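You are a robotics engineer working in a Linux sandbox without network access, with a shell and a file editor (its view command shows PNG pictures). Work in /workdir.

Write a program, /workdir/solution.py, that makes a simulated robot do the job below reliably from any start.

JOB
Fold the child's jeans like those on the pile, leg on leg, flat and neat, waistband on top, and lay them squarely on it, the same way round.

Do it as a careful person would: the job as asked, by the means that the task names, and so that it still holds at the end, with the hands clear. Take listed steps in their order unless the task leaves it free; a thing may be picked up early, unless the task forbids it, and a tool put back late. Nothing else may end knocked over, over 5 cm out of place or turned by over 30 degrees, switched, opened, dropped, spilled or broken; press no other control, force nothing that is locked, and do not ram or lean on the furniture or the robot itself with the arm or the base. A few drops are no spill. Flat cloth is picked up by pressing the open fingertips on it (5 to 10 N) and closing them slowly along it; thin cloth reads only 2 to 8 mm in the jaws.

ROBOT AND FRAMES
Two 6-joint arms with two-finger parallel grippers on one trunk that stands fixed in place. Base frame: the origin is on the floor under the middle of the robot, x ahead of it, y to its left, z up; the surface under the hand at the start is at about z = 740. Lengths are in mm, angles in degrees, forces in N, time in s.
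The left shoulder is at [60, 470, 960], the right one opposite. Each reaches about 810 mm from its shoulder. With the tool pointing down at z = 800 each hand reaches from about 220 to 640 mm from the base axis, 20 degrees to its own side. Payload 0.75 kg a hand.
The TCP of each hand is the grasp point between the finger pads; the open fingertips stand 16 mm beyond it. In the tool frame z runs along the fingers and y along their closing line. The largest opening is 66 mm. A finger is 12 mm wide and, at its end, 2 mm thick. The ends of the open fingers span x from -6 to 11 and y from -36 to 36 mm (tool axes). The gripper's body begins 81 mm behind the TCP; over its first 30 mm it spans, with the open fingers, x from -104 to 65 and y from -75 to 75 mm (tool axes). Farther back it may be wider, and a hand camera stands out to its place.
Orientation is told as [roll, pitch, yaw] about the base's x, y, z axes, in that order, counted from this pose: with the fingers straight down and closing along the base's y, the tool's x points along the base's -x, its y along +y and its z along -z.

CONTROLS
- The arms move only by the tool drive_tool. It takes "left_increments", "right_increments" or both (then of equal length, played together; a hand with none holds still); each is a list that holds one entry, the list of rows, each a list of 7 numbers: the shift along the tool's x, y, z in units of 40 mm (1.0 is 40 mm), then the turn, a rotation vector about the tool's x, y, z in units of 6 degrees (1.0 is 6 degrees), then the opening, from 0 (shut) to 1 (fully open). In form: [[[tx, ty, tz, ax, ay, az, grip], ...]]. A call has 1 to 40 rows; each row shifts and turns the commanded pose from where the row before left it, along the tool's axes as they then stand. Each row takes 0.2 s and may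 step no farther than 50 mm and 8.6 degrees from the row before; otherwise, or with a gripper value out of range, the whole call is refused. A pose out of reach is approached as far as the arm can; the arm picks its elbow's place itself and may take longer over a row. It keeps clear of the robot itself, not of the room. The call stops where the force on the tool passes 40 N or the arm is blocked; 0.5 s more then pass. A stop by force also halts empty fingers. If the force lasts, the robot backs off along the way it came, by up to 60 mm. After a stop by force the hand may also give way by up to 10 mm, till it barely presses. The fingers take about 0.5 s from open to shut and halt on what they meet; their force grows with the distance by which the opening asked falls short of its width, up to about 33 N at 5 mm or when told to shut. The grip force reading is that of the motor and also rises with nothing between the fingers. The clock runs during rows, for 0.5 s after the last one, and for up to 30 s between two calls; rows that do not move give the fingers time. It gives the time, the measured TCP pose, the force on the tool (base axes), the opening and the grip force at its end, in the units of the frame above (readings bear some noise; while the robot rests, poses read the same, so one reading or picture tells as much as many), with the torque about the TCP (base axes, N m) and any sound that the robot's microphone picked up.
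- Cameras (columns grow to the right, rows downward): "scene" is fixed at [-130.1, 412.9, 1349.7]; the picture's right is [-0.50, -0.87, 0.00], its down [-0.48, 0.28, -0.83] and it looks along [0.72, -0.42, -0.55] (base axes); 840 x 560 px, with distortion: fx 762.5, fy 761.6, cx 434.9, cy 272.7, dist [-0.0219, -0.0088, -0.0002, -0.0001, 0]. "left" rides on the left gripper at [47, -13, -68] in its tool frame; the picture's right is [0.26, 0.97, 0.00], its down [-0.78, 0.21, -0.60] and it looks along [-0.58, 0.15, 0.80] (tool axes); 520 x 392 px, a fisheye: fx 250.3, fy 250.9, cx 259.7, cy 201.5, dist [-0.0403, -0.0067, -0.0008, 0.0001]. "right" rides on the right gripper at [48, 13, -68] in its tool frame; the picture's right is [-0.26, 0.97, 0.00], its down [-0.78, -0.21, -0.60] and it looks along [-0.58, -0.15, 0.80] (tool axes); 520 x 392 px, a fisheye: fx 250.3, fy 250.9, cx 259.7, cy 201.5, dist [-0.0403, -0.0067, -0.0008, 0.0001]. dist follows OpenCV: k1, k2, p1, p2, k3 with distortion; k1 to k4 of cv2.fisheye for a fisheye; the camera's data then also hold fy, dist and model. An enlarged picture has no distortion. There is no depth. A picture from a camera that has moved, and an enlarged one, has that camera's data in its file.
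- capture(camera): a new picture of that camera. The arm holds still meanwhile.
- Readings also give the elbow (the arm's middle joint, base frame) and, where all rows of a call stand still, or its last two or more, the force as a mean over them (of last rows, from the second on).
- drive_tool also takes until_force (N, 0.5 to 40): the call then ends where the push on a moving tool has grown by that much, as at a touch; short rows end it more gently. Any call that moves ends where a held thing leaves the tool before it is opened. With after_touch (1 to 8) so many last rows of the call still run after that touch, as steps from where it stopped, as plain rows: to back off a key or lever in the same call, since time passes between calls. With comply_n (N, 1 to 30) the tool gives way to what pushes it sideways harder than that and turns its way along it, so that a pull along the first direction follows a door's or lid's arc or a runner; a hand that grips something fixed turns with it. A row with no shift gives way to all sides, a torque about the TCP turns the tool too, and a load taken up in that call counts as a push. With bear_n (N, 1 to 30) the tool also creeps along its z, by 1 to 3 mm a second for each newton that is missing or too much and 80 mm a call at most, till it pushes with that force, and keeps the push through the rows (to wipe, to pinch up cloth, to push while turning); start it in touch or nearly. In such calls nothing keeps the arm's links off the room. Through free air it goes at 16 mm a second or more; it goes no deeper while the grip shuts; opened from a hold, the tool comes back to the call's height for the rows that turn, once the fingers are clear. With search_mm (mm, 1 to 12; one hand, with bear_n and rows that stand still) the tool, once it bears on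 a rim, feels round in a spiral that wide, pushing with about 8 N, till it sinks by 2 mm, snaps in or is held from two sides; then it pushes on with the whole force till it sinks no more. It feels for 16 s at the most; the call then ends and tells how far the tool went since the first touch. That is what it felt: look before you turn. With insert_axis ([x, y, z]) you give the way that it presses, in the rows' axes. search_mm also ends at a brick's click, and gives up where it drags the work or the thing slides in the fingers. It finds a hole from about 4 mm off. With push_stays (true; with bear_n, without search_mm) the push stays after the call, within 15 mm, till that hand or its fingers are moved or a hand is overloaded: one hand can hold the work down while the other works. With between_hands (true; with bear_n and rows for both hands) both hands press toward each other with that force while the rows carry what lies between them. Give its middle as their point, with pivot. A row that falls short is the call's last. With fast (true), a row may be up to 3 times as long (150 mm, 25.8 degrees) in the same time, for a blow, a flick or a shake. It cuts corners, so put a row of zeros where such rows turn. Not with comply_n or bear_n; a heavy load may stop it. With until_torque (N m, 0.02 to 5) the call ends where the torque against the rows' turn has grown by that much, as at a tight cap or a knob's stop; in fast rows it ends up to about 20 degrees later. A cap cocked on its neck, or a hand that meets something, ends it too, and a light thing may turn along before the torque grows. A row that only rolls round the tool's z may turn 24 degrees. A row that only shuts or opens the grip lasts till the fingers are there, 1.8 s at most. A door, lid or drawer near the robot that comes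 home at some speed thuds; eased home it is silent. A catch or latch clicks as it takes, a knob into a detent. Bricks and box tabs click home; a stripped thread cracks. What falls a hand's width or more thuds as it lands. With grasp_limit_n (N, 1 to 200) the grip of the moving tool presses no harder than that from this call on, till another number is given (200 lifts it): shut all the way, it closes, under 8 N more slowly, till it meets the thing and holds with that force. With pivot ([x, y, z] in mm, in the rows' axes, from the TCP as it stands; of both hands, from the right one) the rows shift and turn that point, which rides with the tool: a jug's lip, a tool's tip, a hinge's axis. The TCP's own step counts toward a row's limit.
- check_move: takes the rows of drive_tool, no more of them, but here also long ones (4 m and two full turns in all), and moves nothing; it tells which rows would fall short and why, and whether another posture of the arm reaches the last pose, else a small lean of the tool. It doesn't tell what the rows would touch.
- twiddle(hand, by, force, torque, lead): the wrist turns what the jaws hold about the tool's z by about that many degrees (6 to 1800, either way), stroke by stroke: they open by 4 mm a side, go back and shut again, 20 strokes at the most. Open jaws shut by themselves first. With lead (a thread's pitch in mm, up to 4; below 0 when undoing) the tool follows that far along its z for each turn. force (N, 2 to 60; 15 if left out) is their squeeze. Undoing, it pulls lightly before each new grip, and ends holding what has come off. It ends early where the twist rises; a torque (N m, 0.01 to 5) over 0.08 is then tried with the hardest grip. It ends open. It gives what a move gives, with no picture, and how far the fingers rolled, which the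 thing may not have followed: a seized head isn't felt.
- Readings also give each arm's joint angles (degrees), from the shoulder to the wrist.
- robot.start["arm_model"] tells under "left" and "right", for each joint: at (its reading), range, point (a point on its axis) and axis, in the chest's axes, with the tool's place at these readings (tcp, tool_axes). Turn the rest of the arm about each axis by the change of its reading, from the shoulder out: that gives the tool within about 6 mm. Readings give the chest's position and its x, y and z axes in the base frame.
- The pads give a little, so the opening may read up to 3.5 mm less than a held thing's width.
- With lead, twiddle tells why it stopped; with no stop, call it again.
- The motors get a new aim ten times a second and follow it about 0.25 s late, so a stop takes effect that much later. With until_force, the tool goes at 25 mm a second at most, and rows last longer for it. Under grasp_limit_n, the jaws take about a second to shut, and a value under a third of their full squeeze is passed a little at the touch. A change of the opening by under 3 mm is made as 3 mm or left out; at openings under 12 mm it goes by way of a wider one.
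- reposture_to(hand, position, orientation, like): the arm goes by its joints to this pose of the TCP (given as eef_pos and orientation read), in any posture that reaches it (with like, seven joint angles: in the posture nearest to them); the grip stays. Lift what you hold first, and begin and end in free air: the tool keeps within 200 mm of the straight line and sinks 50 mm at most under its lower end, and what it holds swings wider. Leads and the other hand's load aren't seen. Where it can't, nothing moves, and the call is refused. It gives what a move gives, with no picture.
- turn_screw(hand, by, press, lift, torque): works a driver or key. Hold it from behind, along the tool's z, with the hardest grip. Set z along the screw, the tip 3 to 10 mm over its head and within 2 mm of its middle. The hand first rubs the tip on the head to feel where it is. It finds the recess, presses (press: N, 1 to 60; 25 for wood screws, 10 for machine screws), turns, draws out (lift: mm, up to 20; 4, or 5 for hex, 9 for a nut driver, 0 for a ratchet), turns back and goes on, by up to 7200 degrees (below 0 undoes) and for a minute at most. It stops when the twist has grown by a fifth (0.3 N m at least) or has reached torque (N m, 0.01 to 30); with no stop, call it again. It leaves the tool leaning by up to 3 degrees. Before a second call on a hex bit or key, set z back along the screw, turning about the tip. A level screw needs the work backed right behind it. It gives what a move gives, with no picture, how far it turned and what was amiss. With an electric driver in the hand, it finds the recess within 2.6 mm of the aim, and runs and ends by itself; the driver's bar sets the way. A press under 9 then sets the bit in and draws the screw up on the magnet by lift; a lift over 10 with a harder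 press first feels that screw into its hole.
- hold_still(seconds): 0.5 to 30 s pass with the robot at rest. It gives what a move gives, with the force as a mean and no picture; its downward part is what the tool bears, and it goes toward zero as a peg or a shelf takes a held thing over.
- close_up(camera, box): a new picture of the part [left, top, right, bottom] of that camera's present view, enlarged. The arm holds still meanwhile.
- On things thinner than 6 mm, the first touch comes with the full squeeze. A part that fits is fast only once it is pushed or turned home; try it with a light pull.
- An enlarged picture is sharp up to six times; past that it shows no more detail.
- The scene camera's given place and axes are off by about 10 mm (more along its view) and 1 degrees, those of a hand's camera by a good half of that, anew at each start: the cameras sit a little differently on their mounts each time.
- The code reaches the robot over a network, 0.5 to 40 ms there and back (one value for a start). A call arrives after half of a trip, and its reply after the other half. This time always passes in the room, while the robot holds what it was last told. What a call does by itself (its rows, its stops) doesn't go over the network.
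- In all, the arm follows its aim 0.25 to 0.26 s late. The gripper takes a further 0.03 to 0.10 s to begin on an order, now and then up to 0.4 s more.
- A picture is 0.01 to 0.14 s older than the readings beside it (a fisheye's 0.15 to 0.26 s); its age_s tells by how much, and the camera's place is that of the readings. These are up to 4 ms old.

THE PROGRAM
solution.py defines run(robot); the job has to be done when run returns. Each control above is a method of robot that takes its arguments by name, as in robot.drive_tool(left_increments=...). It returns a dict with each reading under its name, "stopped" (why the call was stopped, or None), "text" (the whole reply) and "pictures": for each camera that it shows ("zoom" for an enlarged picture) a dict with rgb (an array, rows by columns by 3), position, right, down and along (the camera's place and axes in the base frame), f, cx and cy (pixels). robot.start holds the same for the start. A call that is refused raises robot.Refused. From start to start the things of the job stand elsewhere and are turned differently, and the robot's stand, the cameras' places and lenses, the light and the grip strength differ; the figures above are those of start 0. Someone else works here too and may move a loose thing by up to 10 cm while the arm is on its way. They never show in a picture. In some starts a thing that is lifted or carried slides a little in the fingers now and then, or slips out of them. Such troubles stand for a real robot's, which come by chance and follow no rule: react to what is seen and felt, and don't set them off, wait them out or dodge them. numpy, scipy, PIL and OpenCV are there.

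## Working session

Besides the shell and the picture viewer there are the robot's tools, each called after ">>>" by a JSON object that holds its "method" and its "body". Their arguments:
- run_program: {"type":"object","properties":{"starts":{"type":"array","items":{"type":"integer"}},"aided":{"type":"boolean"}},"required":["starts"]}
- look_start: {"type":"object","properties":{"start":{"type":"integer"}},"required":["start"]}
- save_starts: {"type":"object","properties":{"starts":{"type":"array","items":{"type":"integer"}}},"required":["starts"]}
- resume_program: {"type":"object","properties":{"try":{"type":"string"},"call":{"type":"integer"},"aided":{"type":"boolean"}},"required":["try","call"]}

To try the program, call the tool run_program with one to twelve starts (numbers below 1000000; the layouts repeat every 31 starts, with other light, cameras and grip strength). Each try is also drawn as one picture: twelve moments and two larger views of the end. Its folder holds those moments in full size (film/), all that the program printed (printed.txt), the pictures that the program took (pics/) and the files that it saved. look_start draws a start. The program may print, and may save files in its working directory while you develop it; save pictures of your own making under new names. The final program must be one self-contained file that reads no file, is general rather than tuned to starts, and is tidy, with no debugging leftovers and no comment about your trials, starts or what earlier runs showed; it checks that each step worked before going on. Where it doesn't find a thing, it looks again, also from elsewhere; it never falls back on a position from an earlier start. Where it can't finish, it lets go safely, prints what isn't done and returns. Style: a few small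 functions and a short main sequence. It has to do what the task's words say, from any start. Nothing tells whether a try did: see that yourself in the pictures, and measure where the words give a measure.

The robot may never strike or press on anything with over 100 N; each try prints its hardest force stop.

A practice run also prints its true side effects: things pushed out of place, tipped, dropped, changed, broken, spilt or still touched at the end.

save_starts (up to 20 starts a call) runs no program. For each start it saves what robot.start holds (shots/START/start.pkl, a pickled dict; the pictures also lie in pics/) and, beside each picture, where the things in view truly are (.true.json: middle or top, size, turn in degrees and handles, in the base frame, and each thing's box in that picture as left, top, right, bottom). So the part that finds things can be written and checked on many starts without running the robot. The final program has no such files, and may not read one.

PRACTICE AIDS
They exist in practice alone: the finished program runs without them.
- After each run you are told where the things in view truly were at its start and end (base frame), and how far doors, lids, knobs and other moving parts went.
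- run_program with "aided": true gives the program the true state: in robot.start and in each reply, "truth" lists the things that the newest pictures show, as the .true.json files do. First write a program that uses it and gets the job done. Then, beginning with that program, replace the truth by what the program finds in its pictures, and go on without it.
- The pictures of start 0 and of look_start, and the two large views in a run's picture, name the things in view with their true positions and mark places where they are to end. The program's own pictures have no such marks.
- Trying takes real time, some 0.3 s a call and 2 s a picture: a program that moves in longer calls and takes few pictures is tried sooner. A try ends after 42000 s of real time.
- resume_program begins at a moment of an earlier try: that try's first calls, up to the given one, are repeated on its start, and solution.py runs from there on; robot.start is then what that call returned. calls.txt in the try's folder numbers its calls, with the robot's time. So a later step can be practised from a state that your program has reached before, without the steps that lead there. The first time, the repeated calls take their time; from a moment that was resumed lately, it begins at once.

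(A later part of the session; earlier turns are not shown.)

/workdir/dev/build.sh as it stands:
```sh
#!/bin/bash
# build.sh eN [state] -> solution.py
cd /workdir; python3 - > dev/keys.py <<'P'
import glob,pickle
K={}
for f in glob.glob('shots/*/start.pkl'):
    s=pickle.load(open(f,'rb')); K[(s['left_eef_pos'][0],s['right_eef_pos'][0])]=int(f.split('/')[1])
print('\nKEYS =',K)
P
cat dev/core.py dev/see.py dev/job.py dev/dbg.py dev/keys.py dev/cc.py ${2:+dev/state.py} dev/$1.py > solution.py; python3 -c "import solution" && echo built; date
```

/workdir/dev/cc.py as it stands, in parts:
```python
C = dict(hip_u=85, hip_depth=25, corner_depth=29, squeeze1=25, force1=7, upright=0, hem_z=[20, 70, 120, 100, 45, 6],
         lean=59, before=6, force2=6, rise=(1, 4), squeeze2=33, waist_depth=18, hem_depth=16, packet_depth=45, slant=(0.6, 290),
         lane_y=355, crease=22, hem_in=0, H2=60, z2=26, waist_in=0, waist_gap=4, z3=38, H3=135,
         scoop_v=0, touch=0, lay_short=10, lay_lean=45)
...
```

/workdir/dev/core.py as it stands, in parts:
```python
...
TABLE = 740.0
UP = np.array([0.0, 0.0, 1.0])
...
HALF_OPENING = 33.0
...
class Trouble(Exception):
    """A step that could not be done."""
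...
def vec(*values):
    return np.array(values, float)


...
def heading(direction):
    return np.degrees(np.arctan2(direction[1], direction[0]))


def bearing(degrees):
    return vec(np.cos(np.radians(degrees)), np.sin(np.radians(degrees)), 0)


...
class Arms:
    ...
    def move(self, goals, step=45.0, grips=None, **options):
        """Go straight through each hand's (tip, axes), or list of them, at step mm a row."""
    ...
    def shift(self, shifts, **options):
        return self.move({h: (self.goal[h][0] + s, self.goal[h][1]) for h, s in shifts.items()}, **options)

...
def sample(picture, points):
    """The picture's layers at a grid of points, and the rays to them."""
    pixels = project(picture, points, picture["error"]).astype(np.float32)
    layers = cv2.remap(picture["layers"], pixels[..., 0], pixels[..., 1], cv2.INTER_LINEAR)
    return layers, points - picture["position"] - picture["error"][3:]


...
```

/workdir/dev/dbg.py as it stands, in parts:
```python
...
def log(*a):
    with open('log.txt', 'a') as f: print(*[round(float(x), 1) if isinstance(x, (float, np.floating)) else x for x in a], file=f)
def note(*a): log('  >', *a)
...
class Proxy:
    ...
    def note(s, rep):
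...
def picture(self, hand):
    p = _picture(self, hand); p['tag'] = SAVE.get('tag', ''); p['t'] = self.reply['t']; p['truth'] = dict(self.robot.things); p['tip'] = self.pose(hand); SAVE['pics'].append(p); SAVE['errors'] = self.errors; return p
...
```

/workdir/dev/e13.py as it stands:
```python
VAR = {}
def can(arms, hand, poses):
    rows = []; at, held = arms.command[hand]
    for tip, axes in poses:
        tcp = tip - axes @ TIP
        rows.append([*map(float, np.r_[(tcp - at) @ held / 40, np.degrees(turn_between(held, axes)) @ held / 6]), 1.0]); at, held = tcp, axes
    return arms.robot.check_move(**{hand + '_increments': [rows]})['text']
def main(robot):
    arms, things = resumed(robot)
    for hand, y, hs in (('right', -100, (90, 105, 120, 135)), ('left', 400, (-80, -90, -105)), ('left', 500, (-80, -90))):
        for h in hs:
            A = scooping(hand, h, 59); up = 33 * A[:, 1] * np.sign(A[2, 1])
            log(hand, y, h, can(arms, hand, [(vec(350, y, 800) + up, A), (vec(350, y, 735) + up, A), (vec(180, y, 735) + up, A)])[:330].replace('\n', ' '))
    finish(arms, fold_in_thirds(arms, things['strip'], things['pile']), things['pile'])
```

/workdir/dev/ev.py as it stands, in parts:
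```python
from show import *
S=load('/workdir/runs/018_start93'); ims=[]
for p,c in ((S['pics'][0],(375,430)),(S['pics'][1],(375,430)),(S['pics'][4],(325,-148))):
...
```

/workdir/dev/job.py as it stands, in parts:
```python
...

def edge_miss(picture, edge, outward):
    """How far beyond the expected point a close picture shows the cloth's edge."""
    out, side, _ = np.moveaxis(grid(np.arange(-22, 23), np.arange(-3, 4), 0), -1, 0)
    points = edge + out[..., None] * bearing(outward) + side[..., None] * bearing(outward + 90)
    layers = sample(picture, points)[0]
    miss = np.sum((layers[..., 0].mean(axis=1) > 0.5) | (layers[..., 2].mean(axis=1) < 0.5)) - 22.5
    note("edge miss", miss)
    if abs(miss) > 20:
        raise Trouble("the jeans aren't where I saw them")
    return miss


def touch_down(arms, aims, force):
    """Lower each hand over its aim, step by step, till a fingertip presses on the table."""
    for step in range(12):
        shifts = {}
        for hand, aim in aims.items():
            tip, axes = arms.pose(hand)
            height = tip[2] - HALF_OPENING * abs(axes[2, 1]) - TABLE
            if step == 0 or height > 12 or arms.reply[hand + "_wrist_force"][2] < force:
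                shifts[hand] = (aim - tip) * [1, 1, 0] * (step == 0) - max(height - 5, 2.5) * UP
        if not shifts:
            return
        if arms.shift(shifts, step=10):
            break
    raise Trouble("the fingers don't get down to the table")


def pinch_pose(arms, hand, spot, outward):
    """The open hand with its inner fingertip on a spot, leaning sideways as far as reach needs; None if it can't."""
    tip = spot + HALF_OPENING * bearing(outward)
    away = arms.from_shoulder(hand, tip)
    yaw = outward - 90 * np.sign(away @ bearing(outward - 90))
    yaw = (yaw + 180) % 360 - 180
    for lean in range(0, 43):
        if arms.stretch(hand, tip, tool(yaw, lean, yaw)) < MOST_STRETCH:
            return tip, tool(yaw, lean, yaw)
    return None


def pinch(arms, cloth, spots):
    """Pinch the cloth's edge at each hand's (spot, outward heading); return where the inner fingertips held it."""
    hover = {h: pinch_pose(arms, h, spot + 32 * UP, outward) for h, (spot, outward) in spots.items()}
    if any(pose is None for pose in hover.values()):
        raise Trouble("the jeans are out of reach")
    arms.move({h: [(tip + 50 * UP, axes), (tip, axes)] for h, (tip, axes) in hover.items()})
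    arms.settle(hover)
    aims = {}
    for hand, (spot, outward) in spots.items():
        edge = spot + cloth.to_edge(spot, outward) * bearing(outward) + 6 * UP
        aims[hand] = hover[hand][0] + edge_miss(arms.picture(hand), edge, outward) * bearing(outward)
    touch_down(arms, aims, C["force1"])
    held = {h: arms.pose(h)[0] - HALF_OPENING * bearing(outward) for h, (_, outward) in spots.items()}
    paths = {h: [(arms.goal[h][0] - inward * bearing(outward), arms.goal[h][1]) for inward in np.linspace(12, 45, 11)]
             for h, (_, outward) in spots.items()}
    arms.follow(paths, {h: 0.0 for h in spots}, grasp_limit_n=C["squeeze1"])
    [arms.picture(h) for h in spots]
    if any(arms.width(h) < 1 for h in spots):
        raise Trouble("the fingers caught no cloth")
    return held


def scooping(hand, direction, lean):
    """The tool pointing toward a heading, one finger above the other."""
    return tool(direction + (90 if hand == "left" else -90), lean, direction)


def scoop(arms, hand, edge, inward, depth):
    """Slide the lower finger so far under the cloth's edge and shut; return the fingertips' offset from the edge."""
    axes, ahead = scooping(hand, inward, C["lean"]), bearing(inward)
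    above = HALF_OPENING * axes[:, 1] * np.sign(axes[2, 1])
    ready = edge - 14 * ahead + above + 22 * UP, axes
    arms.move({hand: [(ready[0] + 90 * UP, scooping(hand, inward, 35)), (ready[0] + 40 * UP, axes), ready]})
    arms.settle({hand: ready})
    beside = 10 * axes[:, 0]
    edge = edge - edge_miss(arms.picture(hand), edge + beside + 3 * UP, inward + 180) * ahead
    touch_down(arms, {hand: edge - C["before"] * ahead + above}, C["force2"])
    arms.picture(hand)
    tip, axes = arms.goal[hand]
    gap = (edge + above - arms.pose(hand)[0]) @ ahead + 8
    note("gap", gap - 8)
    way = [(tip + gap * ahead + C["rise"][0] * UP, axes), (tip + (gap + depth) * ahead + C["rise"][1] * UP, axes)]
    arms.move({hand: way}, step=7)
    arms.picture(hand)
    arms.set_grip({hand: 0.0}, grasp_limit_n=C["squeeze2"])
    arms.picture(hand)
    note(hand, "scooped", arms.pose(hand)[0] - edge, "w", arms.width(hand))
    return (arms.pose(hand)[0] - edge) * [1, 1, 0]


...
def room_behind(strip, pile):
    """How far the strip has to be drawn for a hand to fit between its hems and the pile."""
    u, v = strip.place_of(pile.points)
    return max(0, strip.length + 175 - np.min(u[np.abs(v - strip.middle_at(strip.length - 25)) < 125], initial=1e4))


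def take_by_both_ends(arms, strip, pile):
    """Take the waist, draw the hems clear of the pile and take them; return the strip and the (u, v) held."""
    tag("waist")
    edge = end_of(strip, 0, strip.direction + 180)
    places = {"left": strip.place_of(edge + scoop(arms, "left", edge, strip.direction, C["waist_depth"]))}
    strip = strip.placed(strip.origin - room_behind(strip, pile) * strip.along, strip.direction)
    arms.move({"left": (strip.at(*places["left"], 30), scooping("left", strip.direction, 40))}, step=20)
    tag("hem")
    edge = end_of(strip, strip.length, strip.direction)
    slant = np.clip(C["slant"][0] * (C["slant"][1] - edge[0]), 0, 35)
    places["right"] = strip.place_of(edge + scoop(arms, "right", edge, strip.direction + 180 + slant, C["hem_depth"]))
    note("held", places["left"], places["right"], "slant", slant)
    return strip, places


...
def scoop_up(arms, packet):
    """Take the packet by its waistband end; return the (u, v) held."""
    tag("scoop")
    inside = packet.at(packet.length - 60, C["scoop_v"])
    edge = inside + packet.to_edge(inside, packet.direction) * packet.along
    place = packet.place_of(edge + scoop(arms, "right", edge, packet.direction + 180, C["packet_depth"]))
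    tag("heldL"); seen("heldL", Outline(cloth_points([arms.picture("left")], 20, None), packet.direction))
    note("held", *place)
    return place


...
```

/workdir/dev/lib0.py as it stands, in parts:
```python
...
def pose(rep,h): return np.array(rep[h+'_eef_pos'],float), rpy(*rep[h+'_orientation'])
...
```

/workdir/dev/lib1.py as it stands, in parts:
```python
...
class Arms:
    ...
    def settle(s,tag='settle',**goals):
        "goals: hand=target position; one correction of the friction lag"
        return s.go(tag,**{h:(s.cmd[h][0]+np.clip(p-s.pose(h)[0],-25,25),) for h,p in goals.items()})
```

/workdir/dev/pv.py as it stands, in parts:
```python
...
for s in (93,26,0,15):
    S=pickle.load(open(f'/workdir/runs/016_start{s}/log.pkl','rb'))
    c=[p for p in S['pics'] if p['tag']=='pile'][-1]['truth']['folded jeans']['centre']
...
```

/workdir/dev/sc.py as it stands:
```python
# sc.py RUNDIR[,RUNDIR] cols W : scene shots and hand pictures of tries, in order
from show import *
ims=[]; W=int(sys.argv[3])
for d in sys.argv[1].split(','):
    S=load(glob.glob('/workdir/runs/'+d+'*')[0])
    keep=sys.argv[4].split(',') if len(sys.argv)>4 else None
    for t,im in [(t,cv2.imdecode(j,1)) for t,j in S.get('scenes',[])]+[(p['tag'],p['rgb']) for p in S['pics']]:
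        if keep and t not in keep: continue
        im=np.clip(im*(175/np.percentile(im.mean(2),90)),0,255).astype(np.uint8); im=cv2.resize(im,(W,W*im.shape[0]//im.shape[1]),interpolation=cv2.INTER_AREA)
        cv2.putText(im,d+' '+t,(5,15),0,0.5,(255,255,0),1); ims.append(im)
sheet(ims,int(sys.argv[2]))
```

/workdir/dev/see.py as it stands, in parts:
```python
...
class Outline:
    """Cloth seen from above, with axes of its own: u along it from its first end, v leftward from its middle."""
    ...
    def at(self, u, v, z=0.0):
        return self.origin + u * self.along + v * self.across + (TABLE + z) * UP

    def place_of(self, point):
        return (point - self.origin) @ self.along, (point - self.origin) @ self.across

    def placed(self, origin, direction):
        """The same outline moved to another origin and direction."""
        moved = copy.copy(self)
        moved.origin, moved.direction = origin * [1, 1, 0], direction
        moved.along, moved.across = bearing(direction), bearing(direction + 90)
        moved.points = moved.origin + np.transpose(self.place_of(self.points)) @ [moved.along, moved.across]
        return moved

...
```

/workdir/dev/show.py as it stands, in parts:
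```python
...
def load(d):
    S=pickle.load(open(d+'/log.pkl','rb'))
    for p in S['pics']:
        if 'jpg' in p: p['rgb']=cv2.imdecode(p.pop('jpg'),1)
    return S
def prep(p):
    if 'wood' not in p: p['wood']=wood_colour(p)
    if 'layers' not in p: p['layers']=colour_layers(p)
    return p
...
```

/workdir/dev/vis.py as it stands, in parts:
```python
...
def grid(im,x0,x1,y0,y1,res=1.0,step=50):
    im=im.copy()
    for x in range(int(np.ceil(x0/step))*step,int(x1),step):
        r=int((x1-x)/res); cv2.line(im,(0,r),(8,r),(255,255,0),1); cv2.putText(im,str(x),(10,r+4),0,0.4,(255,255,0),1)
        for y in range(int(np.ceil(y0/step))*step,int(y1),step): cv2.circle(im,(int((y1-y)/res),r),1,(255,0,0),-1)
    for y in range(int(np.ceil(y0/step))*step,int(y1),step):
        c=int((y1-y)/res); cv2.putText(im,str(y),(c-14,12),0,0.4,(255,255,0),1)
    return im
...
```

View /workdir/view/a.png

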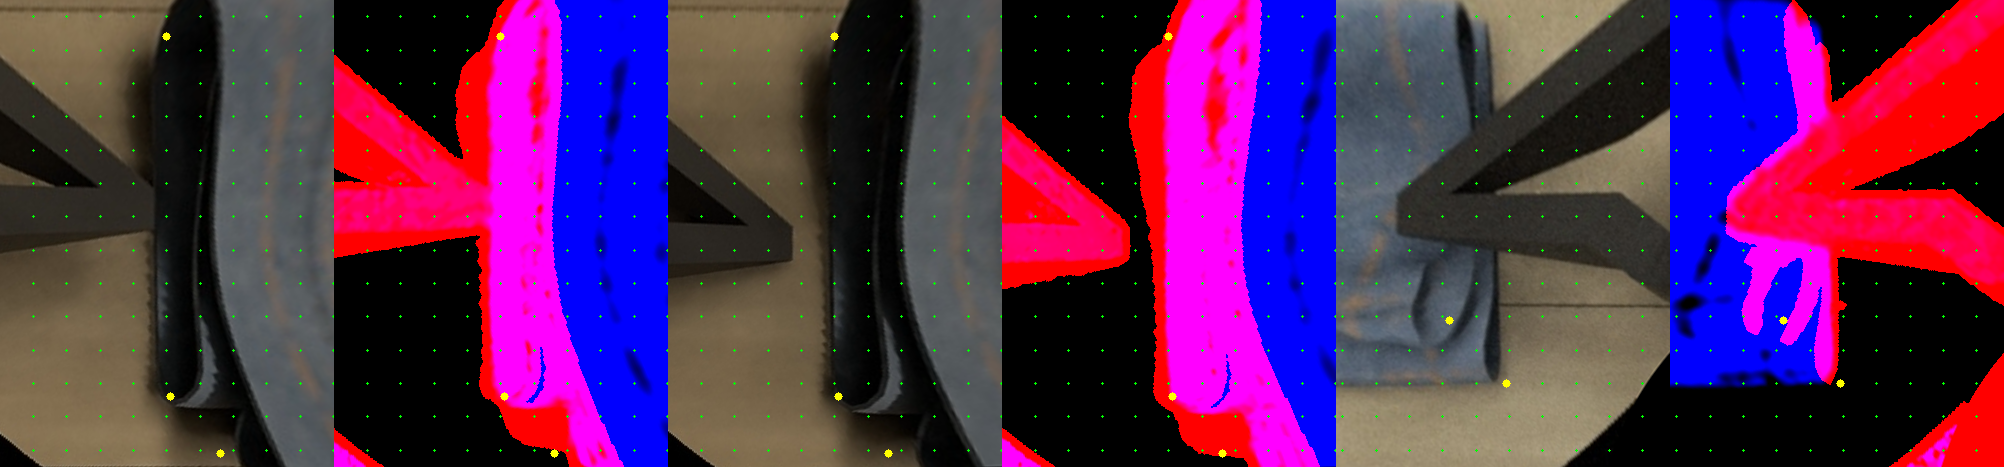

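```bash
cd /workdir/dev; python3 - <<'E'
s=open('job.py').read()
a=s.index('def edge_miss'); b=s.index('def pinch_pose')
s=s[:a]+'''def edge_miss(picture, edge, outward):
    """How far beyond the expected point a close picture shows the cloth's edge, with its dark openings."""
    out, side, _ = np.moveaxis(grid(np.arange(-30, 31), np.arange(-3, 4), 0), -1, 0)
    points = edge + out[..., None] * bearing(outward) + side[..., None] * bearing(outward + 90)
    denim, light, _ = sample(picture, points)[0].mean(axis=1).T
    miss = np.sum((denim > 0.5) | (light < np.log(0.22 * picture["wood"][0]))) - 30.5
    note("edge miss", miss)
    if abs(miss) > 27:
        raise Trouble("the jeans aren't where I saw them")
    return miss


def touch_down(arms, aims, force):
    """Lower each hand over its aim, step by step, till a fingertip presses on the table."""
    for step in range(14):
        shifts = {}
        for hand, aim in aims.items():
            tip, axes = arms.pose(hand)
            height = tip[2] - HALF_OPENING * abs(axes[2, 1]) - TABLE
            if step < 2:
                shifts[hand] = (aim - tip) * [1, 1, 0] + ((16, 6)[step] - height) * UP
            elif height > 12 or arms.reply[hand + "_wrist_force"][2] < force:
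                shifts[hand] = -max(height - 5, 2.5) * UP
        if not shifts:
            return
        if arms.shift(shifts, step=12):
            break
    raise Trouble("the fingers don't get down to the table")


'''+s[b:]
s=s.replace('''    arms.settle(hover)
    aims = {}''','''    aims = {}''')
s=s.replace('''def scoop(arms, hand, edge, inward, depth):
    """Slide the lower finger so far under the cloth's edge and shut; return the fingertips' offset from the edge."""
    axes, ahead = scooping(hand, inward, C["lean"]), bearing(inward)''','''def scoop(arms, hand, edge, outward, depth):
    """Slide the lower finger so far under the cloth's edge and shut; return the fingertips' offset from the edge."""
    inward = outward + 180 + np.clip(265 - edge[0], 0, 30) * (1 if hand == "right" else -1)
    axes, ahead = scooping(hand, inward, C["lean"]), bearing(inward)''')
s=s.replace('''    arms.settle({hand: ready})
    beside = 10 * axes[:, 0]
    edge = edge - edge_miss(arms.picture(hand), edge + beside + 3 * UP, inward + 180) * ahead
''','''    beside = edge + 26 * bearing(outward + (90 if hand == "left" else -90)) + 2 * UP
    edge = edge + edge_miss(arms.picture(hand), beside, outward) * bearing(outward)
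''')
s=s.replace('''    places = {"left": strip.place_of(edge + scoop(arms, "left", edge, strip.direction, C["waist_depth"]))}
    strip = strip.placed(strip.origin - room_behind(strip, pile) * strip.along, strip.direction)
    arms.move({"left": (strip.at(*places["left"], 30), scooping("left", strip.direction, 40))}, step=20)
''','''    places = {"left": strip.place_of(edge + scoop(arms, "left", edge, strip.direction + 180, C["waist_depth"]))}
    taken_at, draw = arms.pose("left")[0], room_behind(strip, pile)
    if draw:
        arms.shift({"left": -(draw + 15) * strip.along}, step=20)
        strip = strip.placed(strip.origin + arms.pose("left")[0] - taken_at + 6 * strip.along, strip.direction)
''')
s=s.replace('''    slant = np.clip(C["slant"][0] * (C["slant"][1] - edge[0]), 0, 35)
''','').replace('strip.direction + 180 + slant, C["hem_depth"]','strip.direction, C["hem_depth"]').replace(', "slant", slant)\n    return strip, places',')\n    return strip, places')
s=s.replace('edge, packet.direction + 180, C["packet_depth"]','edge, packet.direction, C["packet_depth"]')
open('job.py','w').write(s)
E
./build.sh e0; cat > ev2.py <<'E'
from show import *
sys.path.insert(0,'/workdir'); import solution as Z
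Z.note=lambda *a:None
S=load('/workdir/runs/018_start93')
for p,e,o,h in ((S['pics'][0],(375,435.4),89.6,1),(S['pics'][4],(322,-127),-90.4,-1)):
    print(Z.edge_miss(prep(p),vec(*e,742)+26*bearing(o+90*h),o))
for s in (0,31,62,93,124,1,8,9,12,14,15,26):
    S=load(f'/workdir/runs/016_start{s}'); out=[]
    for p in [p for p in S['pics'] if p['tag']=='pinch1'][:2]:
        tip,A=p['tip']; o=heading(A[:,1]*np.sign(A[0,1])); d=8 if p['hand']=='left' else 1
        out.append(Z.edge_miss(prep(p),tip*[1,1,0]+746*UP-d*bearing(o),o))
    sc=[p for p in S['pics'] if p['tag']=='scoop']
    if sc:
        p=prep(sc[0]); o=[o for n,t,o in S['seen'] if n=='packet'][0]; O=Z.Outline.__new__(Z.Outline); O.__dict__.update(o)
        try: out.append(Z.edge_miss(p,O.at(O.length,-26,2),O.direction))
        except Exception as e: out.append('x')
    print(s,out,[l.split()[4] for l in open(f'/workdir/runs/016_start{s}/log.txt') if 'edge miss' in l][:2])
E
python3 ev2.py
```

```text
built
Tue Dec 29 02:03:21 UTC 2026
-2.5
18.5
0 [np.float64(-0.5), np.float64(0.5), np.float64(3.5)] ['0.5', '3.5']
31 [np.float64(-1.5), np.float64(1.5), np.float64(4.5)] ['3.5', '1.5']
62 [np.float64(-3.5), np.float64(4.5), np.float64(4.5)] ['0.5', '3.5']
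93 [np.float64(-1.5), np.float64(3.5), np.float64(-0.5)] ['3.5', '1.5']
124 [np.float64(-1.5), np.float64(-3.5), np.float64(0.5)] ['1.5', '0.5']
1 [np.float64(-3.5), np.float64(-3.5), np.float64(-6.5)] ['-0.5', '-1.5']
8 [np.float64(-0.5), np.float64(-1.5), 'x'] ['-0.5', '-0.5']
9 [np.float64(-2.5), np.float64(-3.5)] ['-2.5', '-3.5']
12 [np.float64(-0.5), np.float64(-2.5), np.float64(4.5)] ['5.5', '0.5']
14 [np.float64(1.5), np.float64(-2.5), np.float64(-2.5)] ['0.5', '0.5']
15 [np.float64(3.5), np.float64(1.5), np.float64(-8.5)] ['1.5', '4.5']
26 [np.float64(-2.5), np.float64(-0.5), np.float64(-5.5)] ['-1.5', '-0.5']
```

```bash
cd /workdir/dev; sed -i 's/before=6/before=8/' cc.py; printf 'VAR = {}\ndef main(robot):\n    arms, things = resumed(robot)\n    finish(arms, fold_in_thirds(arms, things["strip"], things["pile"]), things["pile"])\n' > e13.py; ./build.sh e13 s
```

```text
built
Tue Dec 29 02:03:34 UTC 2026
```

>>> {"method": "resume_program", "body": {"try": "016_start93", "call": 43, "aided": true}}

```text
start 93: the program ran to its end; ended at 139 s after 81 calls; force stops 0; side effects: none; picture: runs/019_start93/film.png
truly, at the start (base frame, mm): small jeans middle [449.0, 107.0, 744.0], its own corners (two of the hem, then the upper outer ends) [[270.0, -217.0, 749.0], [645.0, -207.0, 749.0], [568.0, 435.0, 748.0], [317.0, 428.0, 751.0]], the middle of its top edge [441.0, 432.0, 742.0], 100% lying open; pitcher middle [753.0, 510.0, 825.0], turned -99.0 degrees; folded jeans middle [424.0, -385.0, 779.0], turned -90.0 degrees; folded jeans middle [421.0, -388.0, 753.0], turned -93.0 degrees
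truly, at the end (base frame, mm): small jeans middle [418.0, -391.0, 805.0], its own corners (two of the hem, then the upper outer ends) [[402.0, -460.0, 817.0], [393.0, -444.0, 803.0], [505.0, -419.0, 820.0], [491.0, -403.0, 841.0]], the middle of its top edge [499.0, -301.0, 812.0], 24% lying open; folded jeans middle [426.0, -387.0, 779.0], turned -89.0 degrees; folded jeans middle [421.0, -389.0, 753.0], turned -93.0 degrees; soap bar middle [762.0, -510.0, 754.0], turned -88.0 degrees
```

```bash
cd /workdir/dev; cut -c1-400 ../runs/019_start93/log.txt | sed 's/box.*top/top/'; python3 sc.py 019 6 290
```

```text
start None None
      truth own [[267, -215, 749], [288, -199, 763], [309, 414, 767], [326, 429, 748]] top 773.0 neck [434.0, 430.0, 760.0]
      truth pile [424.0, -385.0, 779.0] -90.0
resumed 93 None
  > SEEN pile origin [ 310.  -382.6] dir 0.1 L 227.5 W 170.1 A 371.2
  > SEEN strip origin [356.1 435.4] dir -90.4 L 645.9 W 163.3 A 852.2
== waist
#1 t=50.1 l goal=[374, 427, 790] off=[-3, -4, 5] ang=1 F=[-4, -2, 2] w=66.0
  > edge miss 6.5
#3 t=50.9 l goal=[377, 431, 779] off=[-3, -4, 4] ang=1 F=[-4, -2, 3] w=66.0
#4 t=51.6 l goal=[376, 431, 771] off=[-2, -3, 4] ang=1 F=[-4, -2, 3] w=66.0
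#5 t=52.4 l goal=[376, 431, 768] off=[-1, -3, 4] ang=1 F=[-3, 0, 4] w=66.0
#6 t=53.1 l goal=[376, 431, 766] off=[-2, -3, 5] ang=1 F=[-6, 0, 8] w=65.5
  > gap 8.3
      truth own [[267, -215, 748], [288, -199, 763], [309, 414, 766], [329, 428, 746]] top 772.0 neck [433.0, 430.0, 757.0]
#8 t=54.9 l goal=[376, 397, 770] off=[3, 6, 1] ang=2 F=[3, 12, 7] w=65.6
      truth own [[267, -215, 748], [288, -199, 763], [307, 411, 771], [335, 425, 757]] top 783.0 neck [427.0, 427.0, 767.0]
#10 t=56.1 l goal=[376, 397, 770] off=[0, 0, 1] ang=1 F=[3, 2, 0] w=4.3
  > left scooped [  2.9 -40.1  30.9] w 4.3
      truth own [[278, -170, 748], [296, -153, 762], [302, 464, 772], [325, 475, 754]] top 784.0 neck [423.0, 479.0, 763.0]
#12 t=57.9 l goal=[377, 503, 770] off=[-5, -53, 3] ang=3 F=[0, -3, 1] w=4.3
   !! the left forearm leant on something, up to 47 N
   !! hardest press of base, trunk or arm so far: 41 N
   !! stopped in row 6 (left hand): the arm was blocked (forearm on something outside); the commanded pose is now the measured one
== hem
#13 t=61.6 r goal=[317, -157, 790] off=[1, 5, 7] ang=1 F=[-2, 0, 2] w=66.0
   !! the left forearm leant on something, up to 15 N
   !! hardest press of base, trunk or arm so far: 41 N
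  > edge miss 13.5
#15 t=62.6 r goal=[315, -169, 777] off=[3, 8, 7] ang=1 F=[1, 3, 2] w=66.0
   !! hardest press of base, trunk or arm so far: 41 N
#16 t=63.3 r goal=[314, -173, 767] off=[3, 7, 7] ang=1 F=[2, 2, 2] w=66.0
   !! hardest press of base, trunk or arm so far: 41 N
#17 t=64.0 r goal=[314, -173, 765] off=[2, 6, 7] ang=1 F=[0, 1, 4] w=66.0
   !! hardest press of base, trunk or arm so far: 41 N
#18 t=64.8 r goal=[314, -173, 762] off=[2, 7, 9] ang=1 F=[-3, 1, 9] w=66.0
   !! hardest press of base, trunk or arm so far: 41 N
  > gap 9.2
      truth own [[277, -163, 746], [294, -150, 762], [302, 464, 771], [325, 475, 754]] top 783.0 neck [423.0, 479.0, 763.0]
#20 t=66.6 r goal=[314, -139, 766] off=[-1, 2, 4] ang=1 F=[-2, -7, 6] w=65.3
   !! the left forearm leant on something, up to 7 N
   !! hardest press of base, trunk or arm so far: 41 N
      truth own [[281, -163, 759], [294, -136, 782], [302, 464, 771], [325, 475, 754]] top 788.0 neck [423.0, 479.0, 763.0]
#22 t=67.8 r goal=[314, -139, 766] off=[-1, 4, 4] ang=1 F=[-1, -2, 2] w=3.9
   !! hardest press of base, trunk or arm so far: 41 N
  > right scooped [-3.2 37.9 30.3] w 3.9
  > held (np.float64(45.31727862107379), np.float64(20.763971649910264)) (np.float64(605.201871533732), np.float64(-33.62819707747183))
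== fold2
      truth own [[311, -260, 808], [304, -233, 828], [323, 331, 794], [344, 345, 780]] top 837.0 neck [423.0, 342.0, 789.0]
#24 t=70.4 l goal=[381, 310, 770] off=[1, 4, -8] ang=3 F=[3, 0, -3] w=4.3
#24 t=70.4 r goal=[326, -240, 825] off=[0, 6, -4] ang=0 F=[4, 4, -4] w=3.9
   !! hardest press of base, trunk or arm so far: 41 N
      truth own [[295, 8, 789], [309, 13, 771], [322, 330, 793], [343, 344, 779]] top 798.0 neck [424.0, 341.0, 789.0]
#25 t=73.2 r goal=[326, 6, 766] off=[1, -4, 4] ang=0 F=[-4, -7, 1] w=3.9
   !! hardest press of base, trunk or arm so far: 41 N
      truth own [[295, 13, 785], [308, 17, 767], [322, 330, 793], [343, 344, 779]] top 795.0 neck [424.0, 341.0, 789.0]
#26 t=73.9 r goal=[326, 10, 762] off=[1, -3, 4] ang=0 F=[-3, -9, 2] w=3.9
   !! hardest press of base, trunk or arm so far: 41 N
      truth own [[309, -11, 794], [307, 24, 762], [321, 330, 793], [343, 344, 778]] top 795.0 neck [424.0, 341.0, 789.0]
#28 t=75.1 r goal=[326, 10, 762] off=[2, -1, 4] ang=0 F=[-5, -8, 1] w=65.7
   !! hardest press of base, trunk or arm so far: 41 N
      truth own [[292, 15, 773], [305, 25, 757], [321, 330, 793], [343, 344, 778]] top 793.0 neck [424.0, 341.0, 789.0]
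#29 t=76.5 r goal=[326, 10, 852] off=[-1, -4, -19] ang=2 F=[0, -1, -3] w=65.7
   !! hardest press of base, trunk or arm so far: 41 N
== doubled
      truth own [[303, 92, 774], [316, 102, 758], [325, 438, 778], [346, 447, 756]] top 783.0 neck [446.0, 451.0, 763.0]
#30 t=78.2 l goal=[395, 424, 770] off=[-1, 0, 2] ang=2 F=[-4, -4, 2] w=4.3
   !! hardest press of base, trunk or arm so far: 41 N
#31 t=80.1 r goal=[285, -3, 1010] off=[3, 2, -12] ang=1 F=[3, 7, 1] w=65.7
   !! hardest press of base, trunk or arm so far: 41 N
#33 t=82.3 r goal=[354, -43, 1010] off=[-1, 0, -3] ang=1 F=[-4, -5, -4] w=65.7
   !! hardest press of base, trunk or arm so far: 41 N
  > SEEN doubled origin [360.2 487.9] dir -87.7 L 530.2 W 169.3 A 716.7
  > left tip in doubled 64.3 32.8 crease 476.9
#35 t=84.6 r goal=[400, -230, 1000] off=[0, 4, -7] ang=1 F=[5, 4, 0] w=65.7
   !! hardest press of base, trunk or arm so far: 41 N
== fold3
      truth own [[302, 92, 768], [315, 103, 751], [343, -8, 788], [365, 8, 799]] top 808.0 neck [459.0, 16.0, 800.0]
#36 t=88.7 l goal=[397, 8, 778] off=[13, 10, -7] ang=3 F=[-7, 8, 2] w=4.3
   !! hardest press of base, trunk or arm so far: 41 N
      truth own [[302, 92, 769], [315, 103, 751], [336, -14, 778], [359, 0, 789]] top 802.0 neck [445.0, 3.0, 793.0]
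#37 t=89.5 l goal=[384, -2, 785] off=[16, 14, -24] ang=4 F=[8, -10, 2] w=4.4
   !! hardest press of base, trunk or arm so far: 41 N
      truth own [[302, 93, 768], [315, 103, 751], [335, -16, 774], [365, 28, 807]] top 807.0 neck [437.0, 22.0, 801.0]
#39 t=90.7 l goal=[384, -2, 785] off=[12, 13, -25] ang=4 F=[5, -7, -1] w=65.7
   !! hardest press of base, trunk or arm so far: 41 N
      truth own [[301, 93, 768], [315, 103, 751], [335, -18, 768], [352, -9, 787]] top 796.0 neck [457.0, -18.0, 757.0]
#40 t=92.0 l goal=[384, -2, 875] off=[12, 10, -36] ang=5 F=[0, 1, -3] w=66.0
   !! hardest press of base, trunk or arm so far: 41 N
== pile
#41 t=93.7 r goal=[433, -383, 1010] off=[0, 1, -2] ang=1 F=[-8, -1, -3] w=65.7
   !! hardest press of base, trunk or arm so far: 41 N
#43 t=95.8 r goal=[431, -377, 1010] off=[2, 1, -3] ang=1 F=[4, 2, 3] w=65.7
   !! hardest press of base, trunk or arm so far: 41 N
  > SEEN pile origin [ 311.3 -387.1] dir 2.0 L 227.0 W 171.5 A 373.9
== packet
#45 t=98.9 l goal=[376, 321, 970] off=[12, -1, -10] ang=3 F=[6, -4, 0] w=66.0
   !! hardest press of base, trunk or arm so far: 41 N
#46 t=101.7 r goal=[287, 14, 1010] off=[0, -1, 3] ang=0 F=[-2, -9, -4] w=65.7
   !! hardest press of base, trunk or arm so far: 41 N
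#48 t=103.7 r goal=[357, -25, 1010] off=[-3, 0, -1] ang=0 F=[-3, -4, -2] w=65.7
   !! hardest press of base, trunk or arm so far: 41 N
  > SEEN packet origin [373.3 210.2] dir -89.7 L 252.7 W 161.8 A 388.1
== packetL
  > SEEN packetL origin [376.7 205. ] dir -90.0 L 252.5 W 166.5 A 401.0
== scoop
#51 t=107.8 r goal=[375, -40, 790] off=[0, 4, 7] ang=1 F=[-2, -1, 1] w=65.7
   !! hardest press of base, trunk or arm so far: 41 N
  > edge miss 7.5
#53 t=108.8 r goal=[374, -45, 777] off=[2, 6, 8] ang=1 F=[0, 1, 2] w=65.7
   !! hardest press of base, trunk or arm so far: 41 N
#54 t=109.5 r goal=[372, -47, 766] off=[2, 6, 9] ang=1 F=[2, 1, 1] w=65.7
   !! hardest press of base, trunk or arm so far: 41 N
#55 t=110.2 r goal=[372, -47, 764] off=[1, 5, 8] ang=1 F=[0, 0, 2] w=65.7
   !! hardest press of base, trunk or arm so far: 41 N
#56 t=111.0 r goal=[372, -47, 761] off=[1, 5, 9] ang=1 F=[-3, -4, 6] w=65.3
   !! hardest press of base, trunk or arm so far: 41 N
#57 t=111.7 r goal=[372, -47, 759] off=[1, 4, 11] ang=1 F=[-6, -8, 12] w=64.7
   !! hardest press of base, trunk or arm so far: 41 N
  > gap 9.5
      truth own [[300, 94, 766], [315, 104, 751], [335, -15, 775], [354, 11, 797]] top 799.0 neck [453.0, -14.0, 772.0]
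#59 t=114.3 r goal=[372, 15, 763] off=[7, -3, 7] ang=1 F=[-2, -9, 6] w=65.5
   !! hardest press of base, trunk or arm so far: 41 N
      truth own [[296, 102, 762], [313, 110, 751], [331, -1, 786], [358, 17, 792]] top 797.0 neck [447.0, -10.0, 778.0]
#61 t=116.8 r goal=[372, 15, 763] off=[1, 2, 3] ang=0 F=[-3, -3, 1] w=14.0
   !! hardest press of base, trunk or arm so far: 41 N
  > right scooped [-1.7 67.4 25.6] w 14.0
== heldL
  > SEEN heldL origin [381.9 212. ] dir -93.2 L 270.5 W 166.2 A 392.4
  > held 185.3 -1.3
== carry
      truth own [[293, -466, 912], [307, -447, 899], [289, -432, 1025], [277, -404, 1015]] top 1053.0 neck [271.0, -321.0, 1029.0]
#64 t=123.5 r goal=[298, -389, 1007] off=[2, 3, -3] ang=1 F=[4, 2, -2] w=13.9
#64 t=123.5 l goal=[400, 60, 960] off=[15, 5, -7] ang=2 F=[-6, 7, -1] w=66.0
   !! hardest press of base, trunk or arm so far: 41 N
      truth own [[291, -466, 912], [305, -447, 899], [289, -432, 1025], [277, -405, 1015]] top 1053.0 neck [276.0, -319.0, 1030.0]
== lay
      truth own [[286, -466, 878], [301, -448, 865], [286, -434, 991], [274, -406, 981]] top 1020.0 neck [273.0, -321.0, 996.0]
#67 t=124.8 r goal=[298, -389, 967] off=[-1, 1, 4] ang=1 F=[0, 1, 0] w=13.9
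   !! hardest press of base, trunk or arm so far: 41 N
      truth own [[288, -466, 877], [304, -448, 865], [286, -434, 991], [274, -406, 980]] top 1020.0 neck [274.0, -321.0, 996.0]
      truth own [[400, -461, 811], [393, -443, 802], [489, -423, 841], [468, -396, 846]] top 862.0 neck [488.0, -306.0, 845.0]
#69 t=128.2 r goal=[474, -383, 820] off=[2, 5, 3] ang=1 F=[-8, -1, 2] w=13.8
   !! hardest press of base, trunk or arm so far: 41 N
      truth own [[398, -462, 811], [391, -443, 802], [488, -426, 839], [468, -399, 844]] top 860.0 neck [490.0, -309.0, 843.0]
#70 t=128.9 r goal=[472, -388, 817] off=[2, 7, 4] ang=1 F=[-8, -1, 3] w=13.8
   !! hardest press of base, trunk or arm so far: 41 N
  > release lean 45.0
== release
      truth own [[398, -462, 811], [391, -443, 802], [492, -425, 839], [462, -406, 850]] top 857.0 neck [493.0, -310.0, 841.0]
#72 t=130.2 r goal=[472, -388, 827] off=[1, 4, -4] ang=1 F=[-3, 0, 0] w=39.4
   !! hardest press of base, trunk or arm so far: 41 N
      truth own [[402, -460, 817], [393, -444, 803], [505, -419, 820], [490, -403, 841]] top 846.0 neck [499.0, -301.0, 812.0]
#73 t=132.5 r goal=[537, -385, 927] off=[1, 1, -15] ang=2 F=[9, 2, 1] w=39.3
   !! hardest press of base, trunk or arm so far: 41 N
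#74 t=133.4 r goal=[537, -385, 927] off=[0, 1, -15] ang=2 F=[10, 2, 1] w=66.0
   !! hardest press of base, trunk or arm so far: 41 N
== end
#76 t=136.9 r goal=[434, -384, 1010] off=[4, 2, -11] ang=1 F=[9, 1, 2] w=66.0
   !! hardest press of base, trunk or arm so far: 41 N
#78 t=138.9 r goal=[432, -378, 1010] off=[3, 1, -9] ang=2 F=[9, 3, 1] w=66.0
   !! hardest press of base, trunk or arm so far: 41 N
  > SEEN end origin [ 287.1 -384.1] dir 0.9 L 252.5 W 164.8 A 401.7
== side
```

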